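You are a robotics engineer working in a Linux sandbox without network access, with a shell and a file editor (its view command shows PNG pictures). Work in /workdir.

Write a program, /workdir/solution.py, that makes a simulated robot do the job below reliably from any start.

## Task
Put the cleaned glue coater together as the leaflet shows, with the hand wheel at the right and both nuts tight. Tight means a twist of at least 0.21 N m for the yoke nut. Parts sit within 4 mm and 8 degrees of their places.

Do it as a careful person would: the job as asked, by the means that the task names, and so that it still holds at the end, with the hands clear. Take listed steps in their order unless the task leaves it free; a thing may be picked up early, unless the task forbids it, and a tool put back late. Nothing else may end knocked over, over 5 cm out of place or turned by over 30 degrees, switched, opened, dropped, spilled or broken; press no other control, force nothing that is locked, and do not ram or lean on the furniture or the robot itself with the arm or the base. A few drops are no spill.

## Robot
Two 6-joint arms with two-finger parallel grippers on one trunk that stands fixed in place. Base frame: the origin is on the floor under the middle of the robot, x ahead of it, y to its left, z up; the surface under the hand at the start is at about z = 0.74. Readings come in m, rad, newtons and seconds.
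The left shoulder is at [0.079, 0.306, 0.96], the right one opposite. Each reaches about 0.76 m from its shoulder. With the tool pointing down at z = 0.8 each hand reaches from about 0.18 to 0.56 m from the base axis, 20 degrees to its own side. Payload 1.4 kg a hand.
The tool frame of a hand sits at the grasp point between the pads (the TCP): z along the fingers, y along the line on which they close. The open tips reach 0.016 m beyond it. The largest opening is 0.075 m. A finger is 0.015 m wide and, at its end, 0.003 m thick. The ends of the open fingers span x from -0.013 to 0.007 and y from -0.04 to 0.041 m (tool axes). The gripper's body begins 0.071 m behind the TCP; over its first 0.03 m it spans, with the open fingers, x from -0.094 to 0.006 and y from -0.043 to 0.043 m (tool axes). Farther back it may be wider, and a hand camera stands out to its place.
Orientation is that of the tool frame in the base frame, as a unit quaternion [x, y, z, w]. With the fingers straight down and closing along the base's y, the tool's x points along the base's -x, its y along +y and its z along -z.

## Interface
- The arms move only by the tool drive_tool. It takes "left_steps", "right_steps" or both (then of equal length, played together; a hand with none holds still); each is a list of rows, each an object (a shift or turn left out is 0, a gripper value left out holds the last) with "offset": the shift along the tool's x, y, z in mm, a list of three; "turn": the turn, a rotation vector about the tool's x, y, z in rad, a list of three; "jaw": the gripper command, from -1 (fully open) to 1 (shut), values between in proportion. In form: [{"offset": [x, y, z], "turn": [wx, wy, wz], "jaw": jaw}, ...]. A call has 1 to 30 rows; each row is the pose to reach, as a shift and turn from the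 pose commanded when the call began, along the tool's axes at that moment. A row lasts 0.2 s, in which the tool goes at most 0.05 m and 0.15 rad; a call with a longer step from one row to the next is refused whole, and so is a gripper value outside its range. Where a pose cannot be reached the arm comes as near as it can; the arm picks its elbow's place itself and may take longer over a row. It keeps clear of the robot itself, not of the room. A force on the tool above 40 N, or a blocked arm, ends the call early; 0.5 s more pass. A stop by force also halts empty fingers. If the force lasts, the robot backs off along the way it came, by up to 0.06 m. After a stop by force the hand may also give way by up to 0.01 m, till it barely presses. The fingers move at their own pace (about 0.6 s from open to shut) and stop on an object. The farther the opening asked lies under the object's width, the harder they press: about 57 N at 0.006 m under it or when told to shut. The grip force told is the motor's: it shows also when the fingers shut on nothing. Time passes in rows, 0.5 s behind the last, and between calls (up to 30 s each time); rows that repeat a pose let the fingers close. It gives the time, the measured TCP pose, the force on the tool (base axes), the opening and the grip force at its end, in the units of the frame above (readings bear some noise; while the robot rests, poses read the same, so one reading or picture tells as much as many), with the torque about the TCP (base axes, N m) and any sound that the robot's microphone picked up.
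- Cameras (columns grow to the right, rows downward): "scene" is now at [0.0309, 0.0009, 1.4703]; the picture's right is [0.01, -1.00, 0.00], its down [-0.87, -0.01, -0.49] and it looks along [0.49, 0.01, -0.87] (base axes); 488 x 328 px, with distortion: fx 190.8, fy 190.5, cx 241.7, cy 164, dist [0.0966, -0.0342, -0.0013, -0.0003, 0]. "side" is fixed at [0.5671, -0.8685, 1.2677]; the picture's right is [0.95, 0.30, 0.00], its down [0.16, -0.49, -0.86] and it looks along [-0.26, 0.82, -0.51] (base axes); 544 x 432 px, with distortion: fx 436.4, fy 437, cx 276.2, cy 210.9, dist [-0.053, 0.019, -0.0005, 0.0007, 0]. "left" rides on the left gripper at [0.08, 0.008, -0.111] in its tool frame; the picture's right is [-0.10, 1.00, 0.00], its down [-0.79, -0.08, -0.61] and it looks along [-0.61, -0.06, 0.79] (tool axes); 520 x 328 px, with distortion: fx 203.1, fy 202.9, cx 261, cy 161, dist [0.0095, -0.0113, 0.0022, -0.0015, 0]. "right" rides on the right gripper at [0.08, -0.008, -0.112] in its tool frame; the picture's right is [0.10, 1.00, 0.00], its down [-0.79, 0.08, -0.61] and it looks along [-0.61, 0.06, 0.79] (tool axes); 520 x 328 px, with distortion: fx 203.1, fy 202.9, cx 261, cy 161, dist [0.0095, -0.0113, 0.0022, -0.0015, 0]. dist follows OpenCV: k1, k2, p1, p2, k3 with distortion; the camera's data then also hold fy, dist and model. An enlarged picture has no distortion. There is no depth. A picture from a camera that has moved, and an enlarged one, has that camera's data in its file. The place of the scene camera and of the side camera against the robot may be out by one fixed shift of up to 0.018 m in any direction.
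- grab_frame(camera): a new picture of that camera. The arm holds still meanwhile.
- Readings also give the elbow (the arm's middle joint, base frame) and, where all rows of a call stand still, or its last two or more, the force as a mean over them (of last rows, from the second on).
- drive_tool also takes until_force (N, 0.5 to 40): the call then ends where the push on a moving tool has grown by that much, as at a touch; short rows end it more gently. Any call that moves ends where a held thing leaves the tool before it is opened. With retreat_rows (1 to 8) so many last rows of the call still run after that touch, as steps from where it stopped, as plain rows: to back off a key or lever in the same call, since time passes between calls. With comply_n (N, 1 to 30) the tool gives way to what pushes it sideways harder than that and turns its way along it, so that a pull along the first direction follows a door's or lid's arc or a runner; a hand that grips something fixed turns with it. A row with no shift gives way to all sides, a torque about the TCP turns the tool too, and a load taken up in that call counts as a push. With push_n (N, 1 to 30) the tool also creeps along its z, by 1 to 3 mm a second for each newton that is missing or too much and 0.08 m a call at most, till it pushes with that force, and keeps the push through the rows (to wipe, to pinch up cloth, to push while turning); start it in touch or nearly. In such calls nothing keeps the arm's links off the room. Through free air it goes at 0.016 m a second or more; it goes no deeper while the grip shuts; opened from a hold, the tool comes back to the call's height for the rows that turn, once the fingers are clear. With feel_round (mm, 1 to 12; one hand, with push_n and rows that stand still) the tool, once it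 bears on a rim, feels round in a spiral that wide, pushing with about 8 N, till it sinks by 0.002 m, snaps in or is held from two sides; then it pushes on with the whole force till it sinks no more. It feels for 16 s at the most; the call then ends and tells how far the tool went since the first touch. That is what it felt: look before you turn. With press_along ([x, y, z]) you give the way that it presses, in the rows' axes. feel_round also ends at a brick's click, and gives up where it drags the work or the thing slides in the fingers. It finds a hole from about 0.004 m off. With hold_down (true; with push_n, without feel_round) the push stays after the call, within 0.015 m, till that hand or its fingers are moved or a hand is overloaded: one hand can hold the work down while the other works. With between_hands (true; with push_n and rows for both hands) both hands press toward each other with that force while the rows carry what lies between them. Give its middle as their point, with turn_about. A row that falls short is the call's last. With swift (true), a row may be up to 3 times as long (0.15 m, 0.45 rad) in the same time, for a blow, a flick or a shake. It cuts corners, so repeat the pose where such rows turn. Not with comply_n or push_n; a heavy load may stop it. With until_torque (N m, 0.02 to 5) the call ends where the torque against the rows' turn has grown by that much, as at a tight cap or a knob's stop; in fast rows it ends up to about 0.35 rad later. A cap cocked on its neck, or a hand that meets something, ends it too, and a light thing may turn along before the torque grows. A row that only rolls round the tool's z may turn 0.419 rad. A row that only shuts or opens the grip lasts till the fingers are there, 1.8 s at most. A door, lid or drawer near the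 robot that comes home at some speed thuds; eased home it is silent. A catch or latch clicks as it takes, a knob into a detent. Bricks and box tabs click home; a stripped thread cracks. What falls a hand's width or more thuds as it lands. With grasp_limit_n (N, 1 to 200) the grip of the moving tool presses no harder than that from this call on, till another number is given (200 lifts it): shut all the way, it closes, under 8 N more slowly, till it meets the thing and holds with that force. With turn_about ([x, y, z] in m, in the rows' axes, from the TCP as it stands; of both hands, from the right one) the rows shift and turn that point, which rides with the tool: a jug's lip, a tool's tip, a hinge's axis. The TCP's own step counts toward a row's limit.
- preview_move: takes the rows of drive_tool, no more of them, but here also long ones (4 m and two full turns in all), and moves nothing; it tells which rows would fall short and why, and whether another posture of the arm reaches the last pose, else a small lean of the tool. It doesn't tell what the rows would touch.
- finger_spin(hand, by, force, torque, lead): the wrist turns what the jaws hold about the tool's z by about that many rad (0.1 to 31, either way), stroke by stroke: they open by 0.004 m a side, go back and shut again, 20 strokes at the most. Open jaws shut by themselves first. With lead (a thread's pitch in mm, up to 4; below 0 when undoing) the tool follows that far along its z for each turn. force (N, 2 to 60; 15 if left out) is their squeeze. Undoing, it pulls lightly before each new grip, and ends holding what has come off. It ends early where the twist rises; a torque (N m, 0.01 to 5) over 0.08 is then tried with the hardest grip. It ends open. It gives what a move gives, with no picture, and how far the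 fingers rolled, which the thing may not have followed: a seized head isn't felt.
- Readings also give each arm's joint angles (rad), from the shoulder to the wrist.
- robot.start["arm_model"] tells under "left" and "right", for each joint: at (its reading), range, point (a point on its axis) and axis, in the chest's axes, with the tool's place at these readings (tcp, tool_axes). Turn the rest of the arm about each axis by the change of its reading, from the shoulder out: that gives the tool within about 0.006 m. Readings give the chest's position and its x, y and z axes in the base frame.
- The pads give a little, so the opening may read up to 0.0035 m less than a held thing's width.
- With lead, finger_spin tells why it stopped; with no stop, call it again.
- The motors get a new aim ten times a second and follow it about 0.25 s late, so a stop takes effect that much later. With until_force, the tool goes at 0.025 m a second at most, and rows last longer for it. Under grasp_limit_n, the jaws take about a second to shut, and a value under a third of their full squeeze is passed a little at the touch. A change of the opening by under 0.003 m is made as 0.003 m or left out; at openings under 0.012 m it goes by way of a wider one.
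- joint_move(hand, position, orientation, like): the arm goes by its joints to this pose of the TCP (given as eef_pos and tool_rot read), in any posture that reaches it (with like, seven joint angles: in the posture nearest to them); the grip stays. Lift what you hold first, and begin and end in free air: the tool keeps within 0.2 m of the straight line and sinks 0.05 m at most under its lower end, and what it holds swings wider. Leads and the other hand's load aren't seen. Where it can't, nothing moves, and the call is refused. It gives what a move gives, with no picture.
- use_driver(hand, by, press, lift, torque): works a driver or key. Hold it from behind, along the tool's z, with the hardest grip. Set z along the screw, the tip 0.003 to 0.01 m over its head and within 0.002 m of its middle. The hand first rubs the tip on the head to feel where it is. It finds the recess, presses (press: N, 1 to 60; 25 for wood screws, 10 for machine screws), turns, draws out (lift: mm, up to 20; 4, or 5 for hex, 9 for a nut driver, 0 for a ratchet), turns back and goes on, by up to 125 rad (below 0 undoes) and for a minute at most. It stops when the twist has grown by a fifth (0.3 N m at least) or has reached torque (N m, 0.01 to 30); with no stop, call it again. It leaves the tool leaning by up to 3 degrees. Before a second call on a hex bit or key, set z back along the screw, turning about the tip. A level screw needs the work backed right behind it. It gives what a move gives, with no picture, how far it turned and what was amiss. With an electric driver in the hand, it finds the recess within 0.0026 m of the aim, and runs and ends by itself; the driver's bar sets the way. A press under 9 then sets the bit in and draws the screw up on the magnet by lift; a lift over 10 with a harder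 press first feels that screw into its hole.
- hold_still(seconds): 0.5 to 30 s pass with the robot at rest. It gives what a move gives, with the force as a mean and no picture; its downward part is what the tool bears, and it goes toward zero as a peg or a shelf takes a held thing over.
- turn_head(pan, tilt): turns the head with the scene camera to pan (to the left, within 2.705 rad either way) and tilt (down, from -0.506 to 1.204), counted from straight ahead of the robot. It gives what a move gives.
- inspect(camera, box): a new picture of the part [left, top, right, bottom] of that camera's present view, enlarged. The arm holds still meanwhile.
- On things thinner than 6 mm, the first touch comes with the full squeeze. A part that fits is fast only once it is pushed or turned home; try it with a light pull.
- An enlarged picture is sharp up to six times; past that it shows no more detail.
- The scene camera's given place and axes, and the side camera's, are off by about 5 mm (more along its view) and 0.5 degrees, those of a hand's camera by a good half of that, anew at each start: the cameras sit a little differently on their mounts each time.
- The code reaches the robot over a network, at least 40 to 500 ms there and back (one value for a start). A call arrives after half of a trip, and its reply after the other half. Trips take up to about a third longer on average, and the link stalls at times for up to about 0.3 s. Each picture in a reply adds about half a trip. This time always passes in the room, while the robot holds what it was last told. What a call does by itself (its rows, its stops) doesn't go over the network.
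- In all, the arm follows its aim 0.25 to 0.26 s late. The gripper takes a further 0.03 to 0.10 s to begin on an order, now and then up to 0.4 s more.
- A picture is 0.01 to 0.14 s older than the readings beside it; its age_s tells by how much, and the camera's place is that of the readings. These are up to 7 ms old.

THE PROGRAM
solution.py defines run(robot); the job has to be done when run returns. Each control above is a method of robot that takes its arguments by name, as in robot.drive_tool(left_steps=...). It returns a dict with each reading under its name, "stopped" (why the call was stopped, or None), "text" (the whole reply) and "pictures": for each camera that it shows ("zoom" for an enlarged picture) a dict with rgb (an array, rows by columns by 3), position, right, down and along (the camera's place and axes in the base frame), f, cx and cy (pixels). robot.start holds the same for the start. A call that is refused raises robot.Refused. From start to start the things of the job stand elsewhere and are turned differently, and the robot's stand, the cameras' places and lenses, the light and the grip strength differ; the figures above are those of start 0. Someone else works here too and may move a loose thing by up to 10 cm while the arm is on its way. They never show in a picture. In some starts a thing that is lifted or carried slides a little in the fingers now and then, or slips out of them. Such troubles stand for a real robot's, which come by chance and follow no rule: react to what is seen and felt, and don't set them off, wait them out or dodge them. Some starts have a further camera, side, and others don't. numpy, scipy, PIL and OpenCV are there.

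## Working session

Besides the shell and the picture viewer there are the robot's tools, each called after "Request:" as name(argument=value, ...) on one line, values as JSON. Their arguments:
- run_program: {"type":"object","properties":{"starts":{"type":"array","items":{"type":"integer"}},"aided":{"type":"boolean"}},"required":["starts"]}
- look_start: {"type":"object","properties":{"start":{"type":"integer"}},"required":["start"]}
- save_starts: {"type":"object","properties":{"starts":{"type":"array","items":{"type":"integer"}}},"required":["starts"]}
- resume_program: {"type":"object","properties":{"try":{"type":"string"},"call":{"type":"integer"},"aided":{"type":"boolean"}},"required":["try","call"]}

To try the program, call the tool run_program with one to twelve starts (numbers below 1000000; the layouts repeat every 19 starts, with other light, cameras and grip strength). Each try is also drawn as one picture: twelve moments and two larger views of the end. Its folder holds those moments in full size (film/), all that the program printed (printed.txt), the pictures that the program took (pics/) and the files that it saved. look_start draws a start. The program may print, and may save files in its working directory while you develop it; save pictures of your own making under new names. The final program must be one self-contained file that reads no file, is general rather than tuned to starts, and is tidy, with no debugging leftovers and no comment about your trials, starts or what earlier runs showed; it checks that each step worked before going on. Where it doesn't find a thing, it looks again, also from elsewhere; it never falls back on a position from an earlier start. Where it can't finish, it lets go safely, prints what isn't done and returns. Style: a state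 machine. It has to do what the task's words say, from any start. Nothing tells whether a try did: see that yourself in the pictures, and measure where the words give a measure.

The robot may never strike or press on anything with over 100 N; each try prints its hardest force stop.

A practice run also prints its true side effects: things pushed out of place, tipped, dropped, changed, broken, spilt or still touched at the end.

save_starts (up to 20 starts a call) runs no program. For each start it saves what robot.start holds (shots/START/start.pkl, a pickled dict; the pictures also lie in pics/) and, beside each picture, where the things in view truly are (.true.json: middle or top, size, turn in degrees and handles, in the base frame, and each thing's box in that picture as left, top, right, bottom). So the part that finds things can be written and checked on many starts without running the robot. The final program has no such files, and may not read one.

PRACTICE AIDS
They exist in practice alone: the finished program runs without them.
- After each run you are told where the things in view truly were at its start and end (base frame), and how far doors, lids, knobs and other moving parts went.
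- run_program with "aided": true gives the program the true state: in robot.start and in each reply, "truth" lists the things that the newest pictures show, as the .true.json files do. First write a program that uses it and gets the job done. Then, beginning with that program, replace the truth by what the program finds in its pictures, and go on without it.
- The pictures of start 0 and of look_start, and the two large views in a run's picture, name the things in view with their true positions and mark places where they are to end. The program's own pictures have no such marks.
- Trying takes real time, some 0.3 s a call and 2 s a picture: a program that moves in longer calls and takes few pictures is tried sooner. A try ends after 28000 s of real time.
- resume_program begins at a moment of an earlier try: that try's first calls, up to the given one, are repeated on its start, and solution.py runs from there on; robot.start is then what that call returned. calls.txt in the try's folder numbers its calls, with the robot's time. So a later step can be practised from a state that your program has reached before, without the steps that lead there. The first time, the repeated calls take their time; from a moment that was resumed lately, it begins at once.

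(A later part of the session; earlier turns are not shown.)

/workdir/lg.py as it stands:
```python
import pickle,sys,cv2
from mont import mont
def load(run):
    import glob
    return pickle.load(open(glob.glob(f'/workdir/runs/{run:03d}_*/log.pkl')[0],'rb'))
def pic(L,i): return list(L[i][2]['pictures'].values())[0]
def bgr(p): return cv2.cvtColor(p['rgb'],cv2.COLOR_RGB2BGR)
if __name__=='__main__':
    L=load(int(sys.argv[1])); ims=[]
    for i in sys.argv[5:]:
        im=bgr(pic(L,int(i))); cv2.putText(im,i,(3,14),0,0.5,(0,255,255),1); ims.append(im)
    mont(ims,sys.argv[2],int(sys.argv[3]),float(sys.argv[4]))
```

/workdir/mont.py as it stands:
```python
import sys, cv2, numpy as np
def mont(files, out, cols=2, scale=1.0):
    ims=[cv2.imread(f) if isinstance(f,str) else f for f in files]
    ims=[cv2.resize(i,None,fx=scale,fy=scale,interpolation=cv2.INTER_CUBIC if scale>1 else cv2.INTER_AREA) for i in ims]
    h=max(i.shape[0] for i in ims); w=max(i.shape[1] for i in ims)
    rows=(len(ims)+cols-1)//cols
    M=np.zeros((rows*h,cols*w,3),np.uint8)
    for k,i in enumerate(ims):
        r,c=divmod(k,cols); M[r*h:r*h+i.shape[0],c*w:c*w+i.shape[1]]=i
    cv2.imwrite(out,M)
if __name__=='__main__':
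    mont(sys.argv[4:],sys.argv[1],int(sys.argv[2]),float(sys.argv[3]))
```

```bash
cd /workdir; ls; wc -l src/*.py; cat dev.py; cat ed.py
```

```text
bench
body_d.pkl
built.py
cal6.pkl
cal6b.pkl
calib.py
calib2.py
calib3.py
calib4.py
conv.py
det.py
detall.sh
dev.py
ed.py
ex
fit_finger.py
fit_finger2.py
fit_frame.py
fit_parts.py
fol.py
frame_fit.pkl
grip_view.py
idt.pkl
idt.py
kin.py
lagstat.py
layall.sh
layouts.py
lg.py
meas.py
mkb.py
mont.py
notes.sh
pans.py
pics
refit.py
runs
shapes_p.py
shots
solution.py
src
start0
summ.py
tru.py
v
view.py
   278 src/a_geom.py
   296 src/b_parts.py
   245 src/c_see.py
   283 src/d_reach.py
   338 src/e_plan.py
   283 src/f_arm.py
   309 src/g_measure.py
   277 src/h_survey.py
   181 src/i_fit.py
   369 src/j_job.py
   104 src/x_dev.py
  2963 total
import glob,sys,pickle,json
_src=''.join(open(f).read() for f in sorted(glob.glob('/workdir/src/[a-z]_*.py')))
open('/workdir/built.py','w').write(_src)
exec(compile(_src,'/workdir/built.py','exec'),globals())
from mont import mont
from lg import load,pic
def draw(view,items,scale=2,screens=(),col=(0,255,255),im=None,crop=None):
    if im is None: im=cv2.resize(cv2.cvtColor(view.rgb,cv2.COLOR_RGB2BGR),None,fx=scale,fy=scale,interpolation=cv2.INTER_CUBIC)
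    allp=[]
    for k,(shape,T) in enumerate(items):
        e=Edges(view,shape,T,list(screens)+[(s,p,-0.15e-3) for j,(s,p) in enumerate(items) if j!=k],most=None)
        for p in e.pixels: cv2.circle(im,tuple(int(round(v*8)) for v in ((p+0.5)*scale-0.5)),6,col,-1,cv2.LINE_AA,3)
        allp+=list(e.pixels)
    if crop and allp:
        a=np.array(allp)*scale; lo=np.maximum(a.min(0)-crop,0).astype(int); hi=(a.max(0)+crop).astype(int)
        im=im[lo[1]:hi[1],lo[0]:hi[0]]
    return im
def tpose(t): return pose(t['centre'],rot(EZ*t['yaw']*DEG))
if __name__=='__main__': open('/workdir/solution.py','w').write(_src.replace('RESUME=None','RESUME=%r'%('/workdir/runs/%s/ck_%s.pkl'%tuple(sys.argv[1:3]) if len(sys.argv)>2 else None)))
def sub(p,*pairs):
    p='/workdir/src/'+p.removesuffix('.py')+'.py'; s=open(p).read()
    for a,b in pairs:
        assert s.count(a)==1,(p,s.count(a),a)
        s=s.replace(a,b)
    open(p,'w').write(s)
def between(p,a,b,new):
    p='/workdir/src/'+p.removesuffix('.py')+'.py'; s=open(p).read(); i=s.index(a); j=s.index(b,i) if b else len(s)
    open(p,'w').write(s[:i]+new+s[j:])
```

```bash
cd /workdir; cat src/f_arm.py
```

```text
# ---------------------------------------------------------------- moving an arm

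NO_PUSH = np.zeros(3)


class Trouble(Exception):
    """A step did not go as it should."""


class Lost(Trouble):
    """A thing is not where it was."""


class NoWay(Trouble):
    """The arm cannot get where it should go; nothing has moved."""


def box_round(camera, points, margin):
    """The part of a camera's picture that shows these points with a margin (m)."""
    pixels, depth = camera.project(points)
    spare = (margin * camera.f / depth)[:, None] * (1 + ((pixels - camera.centre) / camera.f) ** 2)
    low, high = (np.clip(p, 0, camera.size) for p in ((pixels - spare).min(0), (pixels + spare).max(0)))
    half = camera.size * max(((high - low) / camera.size).max(), 1 / 6) / 2
    middle = np.clip((low + high) / 2, half, camera.size - half)
    return [int(round(v)) for v in np.r_[middle - half, middle + half]]


class Arm:
    """An arm with soft, rubbing joints, its gripper and its camera.

    Poses are true ones.  The aims sent to the robot lie beyond them by what
    friction and loads take away.
    """

    STIFFNESS = np.array([80.0, 80.0, 80.0, 10.0, 10.0, 10.0])
    LAG = np.array([[-4.5, -17, -16, -13, -12, -10], [4, 19, 10, 13, 11, 9]]) * 1e-3
    PARKED = np.array([-1.05, -0.25, 1.85, 1.05, np.pi / 2, 0.0])

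    def __init__(self, robot, hand):
        self.robot, self.hand = robot, hand
        self.linkage = Linkage(hand)
        self.lag = self.LAG.copy()
        self.opening = WIDEST
        self.held = self.grip = self.aim = None
        self.push, self.held_gap = NO_PUSH, 0.0
        self._read(robot.start)
        self.camera = View(robot.start["pictures"][hand])
        self.mount = self.read_mount = inv(self.linkage.read_tool(self.q)) @ self.camera.T

    def _read(self, reply):
        self.q = np.delete(np.array(reply[self.hand + "_joint angles"], float), 2)
        self.gap = float(reply[self.hand + "_finger_gap"])
        self.text = reply["text"]
        self.stopped = reply["stopped"] or ("out of reach" if "hand out of reach" in self.text else None)

    @property
    def tool(self):
        return self.linkage.tool(self.q)

    @property
    def load(self):
        """Pose of the held part."""
        return self.tool @ self.grip

    def call(self, control, **arguments):
        """Calls one of the robot's own routines, which leave the commanded pose unknown."""
        self.aim, self.push = None, NO_PUSH
        try:
            self._read(getattr(self.robot, control)(hand=self.hand, **arguments))
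        except self.robot.Refused as refusal:
            raise Trouble(f"{control} was refused: {refusal}")

    def _take_over(self):
        """Makes the commanded pose a known one."""
        aim = self.q + self.lag.mean(0) + self._yielding(self.q, NO_PUSH)
        T = self.linkage.read_tool(aim)
        self.call("joint_move", position=T[:3, 3].tolist(),
                  orientation=Rotation.from_matrix(T[:3, :3]).as_quat().tolist())
        self.aim = aim

    def _rows(self, aims):
        """Splits a series of joint aims into calls whose rows keep the limits."""
        aims = np.vstack([self.aim, aims])
        while True:
            tools = self.linkage.read_tool(aims)
            steps = inv(tools[:-1]) @ tools[1:]
            long = np.flatnonzero((np.linalg.norm(steps[:, :3, 3], axis=1) > 0.048)
                                  | (np.trace(steps, axis1=1, axis2=2) < 2 + 2 * np.cos(0.145)))
            if not len(long):
                return [aims[k:k + 30] for k in range(1, len(aims), 30)]
            aims = np.insert(aims, long + 1, (aims[long] + aims[long + 1]) / 2, axis=0)

    def _drive(self, aims, **options):
        if self.aim is None:
            self._take_over()
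        low, high = LIMITS[:, 0] + 0.004, LIMITS[:, 1] - 0.004
        low[2] = CRANK + 0.04
        jaw = float(np.clip(1 - 2 * self.opening / WIDEST, -1, 1))
        for part in self._rows(np.clip(aims, low, high)):
            back = inv(self.linkage.read_tool(self.aim))
            steps = back @ self.linkage.read_tool(part)
            rows = [{"offset": (T[:3, 3] / MM).tolist(), "turn": rotvec(T).tolist(), "jaw": jaw} for T in steps]
            try:
                self._read(self.robot.drive_tool(**{self.hand + "_steps": rows}, **options))
            except self.robot.Refused as refusal:
                raise Trouble(f"a move was refused: {refusal}")
            self.aim = part[-1]
            if self.stopped:
                self.aim = None
                raise Trouble(f"the {self.hand} arm was stopped: {self.stopped}")
            if self.held and self.gap < self.held_gap - 4 * MM:
                self.held_gap = self.gap
                raise Trouble(f"the {self.held.kind.name} has slipped")

    def _yielding(self, q, push):
        """How far the joints give under the held part's weight and a push (N) through it."""
        T = self.linkage.read_tool(q)
        if self.held:
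            push, T = push + 9.81 * self.held.kind.mass * EZ, T @ self.grip
        return self.linkage.jacobian(q, T[:3, 3])[:3].T @ push / self.STIFFNESS if push.any() else 0.0

    def follow(self, path, pushes=None):
        """Takes the joints through a row of angles each; without pushes it learns their lag."""
        if self.aim is None:
            self._take_over()
        around = np.vstack([self.q, path, path[-1]])
        moving = np.ptp(around, axis=0) > 2e-3
        way, since, aims = np.zeros(6), self.q, []
        for k, q in enumerate(path):
            ahead = around[k + 2] - around[k]
            new = np.where(moving & (np.abs(ahead) > 3e-4), np.sign(ahead), way)
            since, way = np.where(new != way, around[k], since), new
            give = self._yielding(q, NO_PUSH if pushes is None else pushes[k])
            aims.append(q + self.lag.mean(0) + way * (self.lag[1] - self.lag[0]) / 2 + give)
        self.push = NO_PUSH if pushes is None else pushes[-1]
        self._drive(aims + aims[-1:])
        if pushes is None:
            if norm(self.linkage.tool(path[-1])[:3, 3] - self.tool[:3, 3]) > 15 * MM:
                raise Trouble(f"something is in the {self.hand} arm's way")
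            short = np.clip(path[-1] - self.q, -0.012, 0.012) * (way * (path[-1] - since) > 3e-3)
            self.lag += short * np.where(np.array([[-1], [1]]) == way, 0.55, 0.2)
            self.lag = np.clip(self.lag, self.LAG - 0.022, self.LAG + 0.022)

    def _line(self, poses, pace, least):
        """Joint angles along straight lines through the poses, and how far along each row is."""
        way, along = [], []
        for k, (A, B) in enumerate(zip([self.tool, *poses], poses)):
            step = step_between(A, B)
            count = int(max(norm(step[:3]) / pace, 0.15 * norm(step[3:]) / pace, least[k])) + 1
            way += [nudged(A, step * (n + 1) / count) for n in range(count)]
            along += [k + (n + 1) / count for n in range(count)]
        path = self.linkage.joints(np.array(way))
        if self.linkage.slack(path).min() < min(-0.035, self.linkage.slack(self.q) - 0.01):
            raise NoWay(f"the {self.hand} arm cannot reach where it should go")
        return path, along

    def move(self, *poses, pace=8 * MM):
        """Moves the tool through free air, along straight lines through the poses."""
        self.follow(self._line(poses, pace, [0] * len(poses))[0])

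    def press(self, *stages, pace=3 * MM):
        """Moves the tool where it may touch; each stage is a pose and the push (N) to have there."""
        pushes = np.vstack([self.push] + [push for _, push in stages])
        path, along = self._line([T for T, _ in stages], pace, np.linalg.norm(np.diff(pushes, axis=0), axis=1))
        self.follow(path, np.transpose([np.interp(along, range(len(pushes)), p) for p in pushes.T]))

    def relax(self):
        """Stops pressing, and stays where it is."""
        self.press((self.tool, NO_PUSH))

    def settle(self, T, within=1.2 * MM):
        """Works off what a move has left between the tool and a pose."""
        for _ in range(3):
            miss = step_between(self.tool, T)
            if norm(miss[:3]) < within and norm(miss[3:]) < within / 0.08:
                break
            self.move(T)

    def set_jaws(self, opening, limit=200):
        """Moves the fingers, which press with the limit (N) at most."""
        self.opening = opening
        if self.aim is None:
            self._take_over()
        self._drive([self.aim] * 3, grasp_limit_n=limit)

    def twist(self, point, way):
        """The torque about the upright through a point that the joints' give tells, after a move this way."""
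        given = self.aim - self.q - self.lag.mean(0) - way * (self.lag[1] - self.lag[0]) / 2
        noise = np.array([0.4, 0.6, 0.6, 0.05, 0.05, 0.04])
        slopes = self.linkage.jacobian(self.q, self.linkage.read_tool(self.q)[:3] @ inv(self.tool) @ np.r_[point, 1])
        slopes = slopes / noise
        known = np.diag(np.array([5.0, 5.0, 5.0, 0.15, 0.15, 1.0]) ** -2)
        return np.linalg.solve(slopes @ slopes.T + known, slopes @ (given * self.STIFFNESS / noise))[5]

    def look(self, points, margin):
        """An enlarged picture of these points."""
        self.camera.T = self.tool @ self.mount
        picture = self.robot.inspect(camera=self.hand, box=box_round(self.camera, points, margin))
        picture = picture["pictures"]["zoom"]
        self.q = self.linkage.read_joints(camera_pose(picture) @ inv(self.read_mount))
        return View(picture, self.tool @ self.mount, gripper_screens(self.tool, self.gap))

    def _room(self, bench, path, cloud, tree, wanted):
        """The least room that gripper, arm and held part have at each row of a path."""
        tools = self.linkage.tool(np.asarray(path))
        gap = self.gap if self.held else max(self.gap, self.opening)
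        apart, above = bench.clearance(self.linkage, tools, gap, cloud)
        if wanted > Field.FAR:
            apart = np.where(apart < Field.FAR - MM, apart, tree.query(gripper_corners(tools, gap))[0].min(1))
        room = np.minimum(apart, above)
        if self.held:
            points = self.held.kind.cloud[::max(1, len(self.held.kind.cloud) // 250)]
            points = np.array([apply(T @ self.grip, points) for T in tools])
            apart = tree.query(points, distance_upper_bound=0.03)[0] - 2 * MM
            room = np.minimum(room, np.minimum(apart, points[..., 2] - bench.ground(points)).min(1))
        return room

    def _lifted(self, q, height, tuck):
        """A posture like q with the tool at least so high, and drawn toward the shoulder."""
        T = self.linkage.tool(q)
        inward = unit((self.linkage.shoulder - T[:3, 3]) * (1, 1, 0))
        q = self.linkage.joints(shifted(T, max(height - T[2, 3], 0) * EZ + tuck * inward))
        return np.clip(q, LIMITS[:, 0] + (0.05, 0.05, CRANK + 0.2, 0.05, 0.05, 0.05), LIMITS[:, 1] - 0.05)

    def _spaced(self, postures):
        """Rows of joint angles that lead through the postures, slower at both ends."""
        path = [postures[0]]
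        for a, b in zip(postures, postures[1:]):
            step = step_between(self.linkage.read_tool(a), self.linkage.read_tool(b))
            size = max(norm(step[:3]) / 0.028, np.abs(b - a).max() / 0.11)
            path += list(np.linspace(a, b, int(np.ceil(size)) + 1)[1:])
        if len(path) > 1:
            path[1:1] = [0.65 * path[0] + 0.35 * path[1]]
            path[-1:-1] = [path[-1] + share * (path[-2] - path[-1]) for share in (0.45, 0.15)]

    def route(self, bench, goal, wanted=22 * MM):
        """The lowest way to a posture that keeps the wanted room, or else the roomiest."""
        cloud = bench.cloud([self.held])
        tree = cKDTree(cloud[::2], balanced_tree=False)
        ends = self._room(bench, [self.q, goal], cloud, tree, wanted) - 1.5 * MM
        places = [self.linkage.tool(q)[:3, 3] for q in (self.q, goal)]
        best, least = None, -np.inf
        for tuck, height in itertools.product((0, 0.06, 0.14), (0, 0.84, 0.88, 0.92, 0.96, 1.0, 1.05)):
            ups = [[self._lifted(q, height, t) for t in (0, tuck)] for q in (self.q, goal)]
            path = self._spaced([self.q, *ups[0], *ups[1][::-1], goal])
            tips = self.linkage.tool(path)[:, :3, 3]
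            need = np.min([end + 0.25 * np.linalg.norm(tips - p, axis=1) for end, p in zip(ends, places)], 0)
            spare = (self._room(bench, path, cloud, tree, wanted) - np.minimum(need, wanted)).min()
            if spare > least:
                best, least = path, spare
            if least >= 0:
                break
        if least < -0.6 * wanted:
            raise NoWay(f"the {self.hand} arm finds no free way")
        return best

    def travel(self, bench, T):
        if norm(T[:3, 3] - self.tool[:3, 3]) > 0.06 or angle_between(T, self.tool) > 20 * DEG:
            self.linkage.drift = np.eye(4)
        self.follow(self.route(bench, self.linkage.joints(T)))

    def rise(self):
        """Parks the arm by a way high above the table."""
        self.follow(self._spaced([self.q, self._lifted(self.q, 1.02, 0), self.PARKED]))

    def park(self, bench):
        self.linkage.drift = np.eye(4)
        if np.abs(self.q - self.PARKED).max() > 0.2:
            try:
                self.follow(self.route(bench, self.PARKED))
            except NoWay:
                self.rise()

    def withdraw(self, by=STAND_OFF):
        """Takes the empty fingers back the way they came, or else upward."""
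        for T in (backed(self.tool, by), shifted(backed(self.tool, by / 2), by / 2 * EZ), backed(self.tool, by / 2)):
            try:
                return self.move(T)
            except NoWay:
                continue
```

```bash
cd /workdir; cat src/i_fit.py; cat src/j_job.py
```

```text
# ---------------------------------------------------------------- fitting a part

class Fitting:
    """A held part on its way into a seat.  Heights count from the seat; axes are the frame's."""

    def __init__(self, arm, bench, leg):
        self.arm, self.bench, self.seat = arm, bench, leg.goal.seat
        self.drop = leg.goal.drop_for(leg.leave)
        self.at = self.seat.home(inv(bench.frame.T) @ leg.leave @ arm.grip)
        if self.seat.kind is SLEEVE:
            pins = [apply(inv(bench.frame.T), t.place) for t in bench.things if t.kind is UPPER]
            self.at[:2, 3] = min(pins, key=lambda pin: norm(pin - self.at[:3, 3]))[:2]
        self.foot = np.r_[self.at[:2, 3], self.seat.kind.lowest(self.at)]

    def over(self, height, shift=(0, 0), lean=(0, 0)):
        """The tool pose that holds the part so high, shifted and leaning."""
        leaning = about(self.foot, rot(np.r_[lean, 0])) @ self.at
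        return self.bench.frame.T @ shifted(leaning, np.r_[shift, height]) @ inv(self.arm.grip)

    def push(self, x, y, z):
        return self.bench.frame.T[:3, :3] @ (x, y, z)

    @property
    def offset(self):
        """Where the part's foot is, from its place in the seat."""
        return apply(inv(self.bench.frame.T) @ self.arm.load @ inv(self.at), self.foot) - self.foot

    def look(self, spread):
        """Measures the part in the fingers, and the frame."""
        arm, bench = self.arm, self.bench
        views = [arm.look(extent(self.seat.kind.shape, arm.load), 10 * MM)]
        measure_grip(arm, bench, views[0], 1 * MM)
        if not sight_frame(arm, bench, views, spread):
            raise Trouble("the frame does not show where it was")

    def approaches(self):
        """The shifts and leans in which the gripper has room at the mouth, the larger leans first."""
        arm, seat = self.arm, self.seat
        cloud, ways = self.bench.cloud([arm.held]), []
        for size, corner in itertools.product((1, 0.6, 0.25), np.array([(1, 1), (-1, -1), (1, -1), (-1, 1)])):
            aside, lean = seat.aside * corner, seat.lean * corner[::-1] * size
            tools = np.array([self.over(seat.mouth + h * MM, aside * s, lean) for h, s in ((6, 1), (0, 1), (-3, 0))])
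            apart = self.bench.clearance(arm.linkage, tools, arm.gap, cloud)[0].min()
            slack = arm.linkage.slack(arm.linkage.joints(tools)).min()
            if apart > 1.5 * MM and slack > 0.02 and not any(np.allclose(aside, w[0]) for w in ways):
                ways.append((aside, lean))
        return ways or [(seat.aside * s, (0, 0)) for s in SIDES]

    def peck(self, shift):
        """Lowers the part straight onto its guides."""
        arm, mouth = self.arm, self.seat.mouth
        hover = self.over(mouth + 3.5 * MM, shift)
        arm.move(hover, pace=2 * MM)
        arm.settle(hover, 0.8 * MM)
        a = self.offset
        arm.press((self.over(mouth - 2 * MM, shift), NO_PUSH),
                  (self.over(max(mouth - 9 * MM, self.drop - 2 * MM), shift), NO_PUSH), pace=1 * MM)
        note("  peck", shift / MM, *[(v - mouth * EZ) / MM for v in (a, self.offset)])

    def catch(self, aside, lean):
        """Sets the part on its guides, slides it till an edge catches, and rights it."""
        arm, mouth = self.arm, self.seat.mouth
        x, y = -np.sign(aside) * self.seat.shove
        hover = self.over(mouth + 6 * MM, aside, lean)
        arm.move(self.over(mouth + 9 * MM), hover, pace=4 * MM)
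        arm.settle(hover)
        arm.press((self.over(mouth - 3 * MM, aside, lean), NO_PUSH), pace=2 * MM)
        arm.press((self.over(mouth - 3 * MM, -aside / 3, lean), self.push(x, y, -1)), pace=1 * MM)
        arm.press((self.over(mouth - 4 * MM, -aside / 3), self.push(x / 2, y / 2, -2)),
                  (self.over(max(mouth - 14 * MM, self.drop - 3 * MM)), NO_PUSH))
        note("  catch", aside / MM, np.array(lean) / DEG, (self.offset - mouth * EZ) / MM)

    def enter(self):
        """Brings the part from above into its guides."""
        arm, seat = self.arm, self.seat
        deep = min(0.55 * seat.mouth, 4 * MM)
        arm.travel(self.bench, self.over(seat.clear))
        self.look(2.5 * MM)
        arm.move(self.over(seat.mouth + 9 * MM))
        for attempt in range(24):
            if attempt % 2 == 0:
                self.look(1 * MM)
            catches, pecks = divmod(attempt, seat.pecks + 1)
            if pecks < seat.pecks:
                self.peck(min(0.35 * attempt, 1.4) * MM * rot(2.4 * attempt * EZ)[0, :2])
            else:
                ways = self.approaches()
                self.catch(*ways[(seat.tries + catches) % len(ways)])
            if seat.mouth - self.offset[2] > deep - 1.5 * MM:
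                arm.relax()
                self.look(1.5 * MM)
                note("  depth", (self.offset - seat.mouth * EZ) / MM, mm(step_between(self.bench.frame.T @ self.at, arm.load))[3:])
                if seat.mouth - self.offset[2] > deep and norm(self.offset[:2]) < 4.5 * MM:
                    return
            arm.press((self.over(seat.mouth + 7 * MM, self.offset[:2]), NO_PUSH))
        raise Trouble(f"the {seat.kind.name} does not go in")

    def lower(self):
        """Takes the part down its guides to where it is let go."""
        arm, seat = self.arm, self.seat
        for force in (1, 2):
            if self.offset[2] > self.drop + 1.7 * force * MM:
                out = self.push(seat.outward * force, 0, 0)
                arm.press((self.over(min(self.offset[2], self.drop + 9 * MM)), out),
                          (self.over(self.drop - 1 * MM), out - 1.5 * force * EZ * (self.drop == 0)), pace=3 * MM)
                note("  down", self.drop / MM, self.offset / MM)
                arm.relax()


class Screwing:
    """A nut on its stud, and the strokes in which an arm turns it."""

    PITCH = 1.25 * MM
    TIGHT = 0.45

    def __init__(self, arm, bench, seat, tools):
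        self.arm, self.bench, self.nut, self.tools = arm, bench, seat.thing, tools
        self.home = bench.frame.T @ seat.at
        self.height = self.nut.place[2] - self.home[2, 3]
        self.advance = self.PITCH * (len(tools) - 1) * STROKE_STEP / (2 * np.pi)
        self.running = [0.12]

    def path(self):
        return self.arm.linkage.joints(shifted(self.tools, max(self.height, 0) * EZ))

    def look(self):
        """Measures how high the nut stands."""
        arm, bench, nut = self.arm, self.bench, self.nut
        nut.T = shifted(self.home, self.height * EZ)
        views = [arm.look(extent(NUT.shape, nut.T), 10 * MM)]
        if sight_frame(arm, bench, views, 2 * MM):
            known = prior((0.6 * MM, 0.6 * MM, 2 * MM), 1 * DEG)
            found = fit(views[:1], [(NUT.shape, ALONE)], nut.T, known, 5 * MM, screens_near(bench, nut))
            note("nut", found.share, (found.T[2, 3] - self.home[2, 3]) / MM)
            if found.share > 0.3:
                self.height = found.T[2, 3] - self.home[2, 3]

    def turn(self, path, first, last):
        """Turns the gripped nut along a part of the stroke; gives the torque beyond that of free running."""
        self.arm.follow(path[first + 1:last + 1], np.tile(-EZ, (last - first, 1)))
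        return -self.arm.twist(self.nut.place, np.sign(path[last] - path[last - 1])) - np.median(self.running)

    def stroke(self):
        """Grips the nut and turns it, near its seat in small steps; tells whether it is tight."""
        arm, path = self.arm, self.path()
        arm.set_jaws(0.0)
        if not 25 * MM < arm.gap < 31 * MM:
            raise Trouble("the nut is not between the fingers")
        at, torque, free = 0, 0.0, int((self.height - 0.9 * MM) / self.advance * (len(path) - 1))
        while at < len(path) - 1 and torque < self.TIGHT:
            until = min(at + 1 if torque > 0.15 else max(free, at + 2), len(path) - 1)
            at, torque = until, self.turn(path, at, until)
            note("  turn", at, torque, self.height / MM, mm(step_between(arm.linkage.tool(path[at]), arm.tool)))
        if free >= at and torque < 0.2:
            self.running.append(torque + np.median(self.running))
        arm.set_jaws(STROKE_OPENING)
        self.height -= self.advance * at / (len(path) - 1)
        return at, torque >= self.TIGHT

    def tighten(self):
        """Runs the nut down and makes it tight."""
        arm, at = self.arm, len(self.tools) // 2
        arm.opening = STROKE_OPENING
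        arm.travel(self.bench, backed(shifted(self.tools[at], self.height * EZ), 40 * MM))
        self.look()
        arm.move(shifted(self.tools[at], self.height * EZ))
        turned = 0.0
        for count in itertools.count(1):
            arm.follow(np.vstack([self.path()[at::-1], self.path()[0]]))
            at, tight = self.stroke()
            turned += self.advance
            if tight or count % 3 == 0 or self.height < 2.5 * MM:
                self.look()
            if tight and self.height < 2 * MM or turned > 20 * MM:
                break
        arm.move(backed(arm.tool, STAND_OFF))
        self.nut.T = shifted(self.home, max(self.height, 0) * EZ)
        if not tight:
            raise Trouble("a nut does not get tight")


# ---------------------------------------------------------------- the job

class State(enum.Enum):
    (SURVEY, CALIBRATE, MAKE_ROOM, PULL, CHOOSE, INSPECT, RAKE, TAKE, SET_DOWN, FIT, CHECK, SCREW,
     RECOVER, SEARCH, FINISH, END) = range(16)


class Job:
    """The state machine.  Each state is a method that returns the next state."""

    PATIENCE = 14

    def __init__(self, robot):
        self.head = Head(robot)
        self.arms = [Arm(robot, hand) for hand in HANDS]
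        self.linkages = [arm.linkage for arm in self.arms]
        self.steps = leaflet_steps()
        self.bench = self.thing = self.leg = self.berth = None
        self.calibrated = self.in_doubt = False
        self.detours = self.pulls = 0
        self.slack_nuts = []

    def run(self, state=State.SURVEY):
        while state is not State.END:
            checkpoint(self, state)
            try:
                state = getattr(self, state.name.lower())()
            except Trouble as trouble:
                print(f"{state.name.lower()}: {trouble}")
                note("TROUBLE", trouble)
                self.detours += 1
                if state in (State.FIT, State.TAKE) and not isinstance(trouble, Lost):
                    self.leg.shun(self.bench, self.thing.kind)
                if state is State.FINISH:
                    state = State.END
                else:
                    state = State.RECOVER if self.detours < self.PATIENCE + 4 else State.FINISH
        self.report()

    @property
    def arm(self):
        return self.arms[self.leg.arm]

    def free_arm(self, index):
        """An arm, once the other one is out of its way."""
        self.arms[1 - index].park(self.bench)
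        return self.arms[index]

    def nearer_arm(self, place):
        return self.free_arm(int(np.argmin([norm(place - linkage.shoulder) for linkage in self.linkages])))

    def open_seats(self):
        """The free seats of the leaflet's next step."""
        return next((free for free in ([s for s in step if not s.thing] for step in self.steps) if free), [])

    def survey(self):
        """Finds the frame, the mats, the parts and what else stands in the way."""
        for arm in self.arms:
            arm.rise()
        self.bench = self.head.survey()
        return State.CALIBRATE

    def calibrate(self):
        """Lets each arm learn its errors against the frame."""
        bench = self.bench
        for arm in self.arms:
            calibrate(arm, bench)
            arm.park(bench)
        if follow_frame(self.head.look(extent(FRAME.shape, bench.frame.T)), bench):
            raise Trouble("the frame has moved")
        self.calibrated, self.berth = True, berth(bench)
        return State.MAKE_ROOM

    def make_room(self):
        """Takes loose parts out of the way on which the frame slides into the arms' reach."""
        bench = self.bench
        if norm(self.berth[:3, 3] - bench.frame.place) > 20 * MM and self.pulls < 3:
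            bench.reserved = swept(bench.frame.T, self.berth)
            way = cKDTree(bench.reserved[:, :2])
            blocking = [t for t in bench.loose() if way.query(t.cloud[:, :2])[0].min() < 18 * MM]
            if self.clear_away(blocking):
                return State.TAKE
            if all(way.query(t.cloud[:, :2])[0].min() > 5 * MM for t in blocking):
                return State.PULL
        self.berth, bench.reserved = None, bench.reserved[:0]
        return State.CHOOSE

    def clear_away(self, things):
        """Plans to take one of these things to a free spot; tells whether there is a way."""
        for thing in things:
            legs = plan_aside(self.bench, self.linkages, thing)
            if legs:
                self.thing, self.leg = thing, legs[0]
                return True
        return False

    def pull(self):
        """Slides the frame, which is too heavy to lift, toward the robot."""
        bench, self.thing = self.bench, self.bench.frame
        self.pulls += 1
        self.leg = plan_pull(bench, self.linkages, self.berth)
        note("PULL", bench.frame.place, self.berth[:3, 3], self.leg and (HANDS[self.leg.arm], self.leg.width, inv(bench.frame.T)[:3] @ self.leg.take[:, 3]))
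        if not self.leg or not self.grasp():
            return State.MAKE_ROOM
        arm = self.arm
        start, force = arm.tool, 6.0
        goal = shifted(start, (self.berth[:3, 3] - bench.frame.place) * (1, 1, 0))
        for _ in range(30):
            here = np.r_[arm.tool[:2, 3], start[2, 3]]
            left = goal[:3, 3] - here
            if norm(left) < 4 * MM or force > 27:
                break
            step = unit(left) * min(norm(left), 15 * MM)
            arm.press((pose(here + step, start[:3, :3]), force * unit(left) + 10 * EZ), pace=4 * MM)
            force += 150 * (here + step - arm.tool[:3, 3]) @ unit(left)
            note("  pull", force, mm(step_between(goal, arm.tool)))
        arm.relax()
        arm.relax()
        self.let_go(arm, self.leg.opening)
        find_frame(arm, bench)
        return State.MAKE_ROOM

    def choose(self):
        """Picks the leaflet's next part and the way to its seat."""
        bench, seats = self.bench, self.open_seats()
        if self.detours > self.PATIENCE or not (seats or self.slack_nuts):
            return State.FINISH
        if self.in_doubt:
            return State.SEARCH
        if self.berth is not None:
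            return State.MAKE_ROOM
        if self.slack_nuts:
            return State.SCREW
        loose = bench.loose(seats[0].kind)
        if not loose:
            raise Lost(f"no {seats[0].kind.name} is in sight")
        plans = [(*plan(bench, self.linkages, thing, seats), thing) for thing in loose]
        legs, worth, self.thing = max(plans, key=lambda p: p[1] + 2 * (p[2] is self.thing))
        if legs:
            self.leg = legs[0]
            note("PLAN", self.thing.kind.name, len(legs), HANDS[self.leg.arm], self.leg.width * 1000, worth, np.degrees(np.arccos(-self.leg.take[2, 2])), np.degrees(np.arccos(-self.leg.leave[2, 2])))
            return State.TAKE
        if not self.thing.inspected:
            return State.INSPECT
        self.detours += 1
        place = self.thing.place
        if min(norm(place - linkage.shoulder) for linkage in self.linkages) > 0.62:
            return State.RAKE
        if self.clear_away([t for t in bench.loose() if 0 < norm(t.place - place) < 0.07 + t.kind.shape.radius]):
            return State.TAKE
        raise Trouble(f"no way is found to bring the {self.thing.kind.name} to its place")

    def inspect(self):
        """Looks at a loose part from close by and from two sides."""
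        bench, thing = self.bench, self.thing
        arm, views = self.nearer_arm(thing.place), []
        for _ in tour(arm, bench, thing, 4):
            views.append(arm.look(extent(thing.kind.shape, thing.T), 30 * MM))
            if len(views) == 2:
                break
        found = recognise(views, bench, thing, 30 * MM)
        if found.share < 0.42:
            raise Lost(f"the {thing.kind.name} is not where it was")
        thing.T, thing.inspected = found.T, True
        return State.CHOOSE

    def rake(self):
        """Drags a part that lies out of the fingers' reach nearer, with a fingertip on its top."""
        bench, thing = self.bench, self.thing
        way = plan_rake(bench, self.linkages, thing)
        if not way:
            raise Trouble(f"the {thing.kind.name} is out of reach")
        arm, touch, drag = self.free_arm(way[0]), way[1], way[2]
        note("RAKE", drag / MM, np.degrees(np.arccos(-touch[2, 2])), arm.linkage.joints(touch))
        arm.opening = 0.0
        arm.travel(bench, shifted(touch, 20 * MM * EZ + 20 * MM * unit(drag)))
        found = recognise([arm.look(extent(thing.kind.shape, thing.T), 15 * MM)], bench, thing, 12 * MM)
        miss = found.T[:3, 3] - thing.place
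        if found.share < 0.4 or norm(miss) > 15 * MM:
            raise Lost(f"the {thing.kind.name} is not where it was")
        touch = shifted(touch, miss)
        arm.move(shifted(touch, 14 * MM * EZ), shifted(touch, 5 * MM * EZ), pace=4 * MM)
        arm.settle(shifted(touch, 5 * MM * EZ))
        note("  over", mm(step_between(touch, arm.tool)))
        arm.press((touch, -3 * EZ), pace=2 * MM)
        note("  touch", mm(step_between(touch, arm.tool)))
        arm.press((shifted(touch, drag), 2 * unit(drag) - 3 * EZ), pace=3 * MM)
        note("  dragged", mm(step_between(touch, arm.tool)))
        arm.press((shifted(arm.tool, 25 * MM * EZ), NO_PUSH))
        thing.T = shifted(found.T, drag / 2)
        return State.INSPECT

    def grasp(self):
        """Looks at the thing from close by and shuts the fingers on it, unless it lies otherwise than planned."""
        bench, thing, leg = self.bench, self.thing, self.leg
        arm, hold = self.free_arm(leg.arm), inv(thing.T) @ leg.take
        arm.opening = leg.opening
        arm.travel(bench, backed(leg.take, STAND_OFF))
        found = measure_loose(arm, bench, thing)
        miss = step_between(thing.T, found)
        thing.T = found
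        if norm(miss[:3]) > 8 * MM or norm(miss[3:]) > 8 * DEG:
            self.detours += 0.5
            return False
        goal = thing.T @ hold
        arm.move(backed(goal, 35 * MM), backed(goal, 20 * MM), goal, pace=6 * MM)
        arm.settle(goal)
        note("  settled", mm(step_between(goal, arm.tool)))
        arm.grip = inv(arm.tool) @ thing.T
        arm.grip[1, 3] = inv(hold)[1, 3]
        arm.set_jaws(0.0)
        note("  gap", arm.gap / MM, leg.width / MM)
        arm.held, arm.held_gap = thing, arm.gap
        if abs(arm.gap - leg.width + 1 * MM) > 3.5 * MM:
            self.let_go(arm, leg.opening)
            raise Trouble(f"the {thing.kind.name} does not sit right in the fingers")
        return True

    def let_go(self, arm, opening):
        if arm.held is self.bench.frame:
            self.bench.move_frame(level(arm.load))
        else:
            arm.held.T, arm.held.inspected = arm.load, False
        arm.held = None
        arm.relax()
        arm.set_jaws(opening)
        if arm.gap < opening - 1.5 * MM:
            arm.set_jaws(arm.gap - 3 * MM)
        arm.withdraw()

    def take(self):
        """Picks the part up and measures it in the fingers."""
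        if not self.grasp():
            return State.CHOOSE
        arm = self.arm
        arm.move(shifted(arm.tool, self.leg.start.lift * EZ))
        view = arm.look(extent(self.thing.kind.shape, arm.load), 6 * MM)
        if not measure_grip(arm, self.bench, view, 2 * MM) and arm.gap < 3 * MM:
            raise Trouble(f"the {self.thing.kind.name} is not in the fingers")
        return State.FIT if isinstance(self.leg.goal, SeatStation) else State.SET_DOWN

    def put(self, arm, rest, tool):
        """Sets the held part down in a pose that the tool was to reach."""
        thing = arm.held
        goal = thing.kind.nearest(rest, tool @ arm.grip)
        if thing.kind.axis is not None:
            goal[:3, :3] = swing(tool[:3, :3] @ arm.grip[:3, :3] @ thing.kind.axis,
                                 goal[:3, :3] @ thing.kind.axis) @ tool[:3, :3] @ arm.grip[:3, :3]
        arm.travel(self.bench, shifted(goal, LIFT * EZ) @ inv(arm.grip))
        measure_grip(arm, self.bench, arm.look(extent(thing.kind.shape, arm.load), 8 * MM), 1.5 * MM)
        arm.press((shifted(goal, -3 * MM * EZ) @ inv(arm.grip), NO_PUSH), pace=5 * MM)
        note("set down", mm(step_between(goal, arm.load)))
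        self.let_go(arm, self.leg.opening)
        thing.T = shifted(goal, (thing.place - goal[:3, 3]) * (1, 1, 0))

    def set_down(self):
        self.put(self.arm, self.leg.goal.T, self.leg.leave)
        self.detours += 1
        return State.CHOOSE

    def fit(self):
        """Brings the held part into its seat and lets go of it."""
        fitting = Fitting(self.arm, self.bench, self.leg)
        fitting.enter()
        fitting.lower()
        self.let_go(self.arm, self.leg.width + fitting.seat.spare)
        return State.CHECK

    def check(self):
        """Looks whether the part that was let go sits in its seat."""
        bench, thing, seat = self.bench, self.thing, self.leg.goal.seat
        seat.tries += 1
        T = find_in_seat(self.arm, bench, thing, seat)
        if T is None:
            raise Lost(f"the {thing.kind.name} does not show in its seat")
        if seat.off(inv(bench.frame.T) @ T) >= 1:
            note("NOT SEATED")
            thing.T, thing.inspected = T, True
            self.detours += 1
            return State.CHOOSE
        thing.seat, seat.thing, self.detours = seat, thing, 0
        thing.T = shifted(thing.T, (T[:3, 3] - thing.place) * (0.6, 0.6, 1 if thing.kind is NUT else 0.6))
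        if thing.kind is NUT:
            self.slack_nuts = [seat] + [t.seat for t in bench.things if t.kind is NUT and t.seat and t is not thing]
        return State.CHOOSE

    def screw(self):
        """Tightens a nut; the first one is tried again after the second."""
        seat = self.slack_nuts[0]
        strokes = plan_strokes(self.bench, self.linkages, seat)
        if not strokes:
            raise Trouble("no arm can turn the nut")
        note("STROKES", strokes[0], len(strokes[1]), np.degrees(np.arccos(-strokes[1][0, 2, 2])))
        Screwing(self.free_arm(strokes[0]), self.bench, seat, strokes[1]).tighten()
        self.slack_nuts.pop(0)
        return State.CHOOSE

    def recover(self):
        """Empties the hands and takes them clear of the work."""
        if not self.calibrated:
            return State.SURVEY
        self.in_doubt = True
        for arm in self.arms:
            if np.abs(arm.q - arm.PARKED).max() > 0.2:
                self.empty(arm)
        return State.CHOOSE

    def empty(self, arm):
        """Sets down what a hand still holds, and draws the hand back."""
        bench, thing = self.bench, arm.held
        arm.relax()
        if thing is bench.frame:
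            return self.let_go(arm, self.leg.opening)
        if thing and arm.gap < 3 * MM:
            view = arm.look(extent(thing.kind.shape, arm.load), 8 * MM)
            if self.leg.width > 6 * MM or not measure_grip(arm, bench, view, 2 * MM):
                bench.things.remove(thing)
                thing = arm.held = None
        if not thing:
            if arm.opening < arm.gap - 3 * MM:
                arm.set_jaws(min(arm.gap + 12 * MM, WIDEST))
            return arm.withdraw(35 * MM)
        lift = bench.frame.place[2] + STUD_TOP * MM + 10 * MM if bench.in_frame(arm.load) else TABLE_Z + LIFT
        arm.press((shifted(arm.tool, max(lift - thing.kind.lowest(arm.load), 0) * EZ), NO_PUSH), pace=5 * MM)
        measure_grip(arm, bench, arm.look(extent(thing.kind.shape, arm.load), 10 * MM), 3 * MM)
        rest = plan_release(bench, arm.linkage, thing, arm.grip, self.leg.opening)
        if not rest:
            raise Trouble(f"there is no place to set the {thing.kind.name} down")
        self.put(arm, *rest)

    def search(self):
        """Looks over the bench anew with the head and, for a part that it does not see, with the hands."""
        bench = self.bench
        for arm in self.arms:
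            arm.park(bench)
        view = self.head.look(WORK_AREA.corners)
        if follow_frame(view, bench) and len(bench.assembly()) == 1:
            self.berth, self.pulls = berth(bench), 0
        review(view, bench)
        self.in_doubt, seats = False, self.open_seats()
        around = apply(bench.frame.T, np.array([(0, 0.1, 0), (0, -0.1, 0), (0.13, 0, 0), (-0.13, 0, 0)]))
        for place in [*around, *(apply(T, (x, 0, 0)) for T in bench.mats for x in (-0.1, 0.12))]:
            if not seats or bench.loose(seats[0].kind):
                break
            arm, probe = self.nearer_arm(place), Thing(SLEEVE, pose(place + 0.02 * EZ))
            for _ in tour(arm, bench, probe, 1):
                Scan(arm.look(place[None], 0.12), bench).add_missing()
        return State.CHOOSE

    def finish(self):
        """Leaves both hands empty and clear of the work."""
        for arm in self.arms if self.bench else ():
            if arm.held:
                below = self.bench.height_of(arm.held.kind, arm.load) if arm.held is not self.bench.frame else 0
                for _ in range(int(below / (5 * MM)) + 2):
                    height = arm.tool[2, 3]
                    arm.press((shifted(arm.tool, -5 * MM * EZ), NO_PUSH))
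                    if height - arm.tool[2, 3] < 1.5 * MM:
                        break
                self.let_go(arm, self.leg.opening)
            arm.park(self.bench)
        return State.END

    def report(self):
        missing = [seat.kind.name for step in self.steps for seat in step if not seat.thing]
        missing += ["tightening a nut"] * len(self.slack_nuts)
        print("Not done: " + ", ".join(missing) if missing else "The glue coater is together and both nuts are tight.")
```

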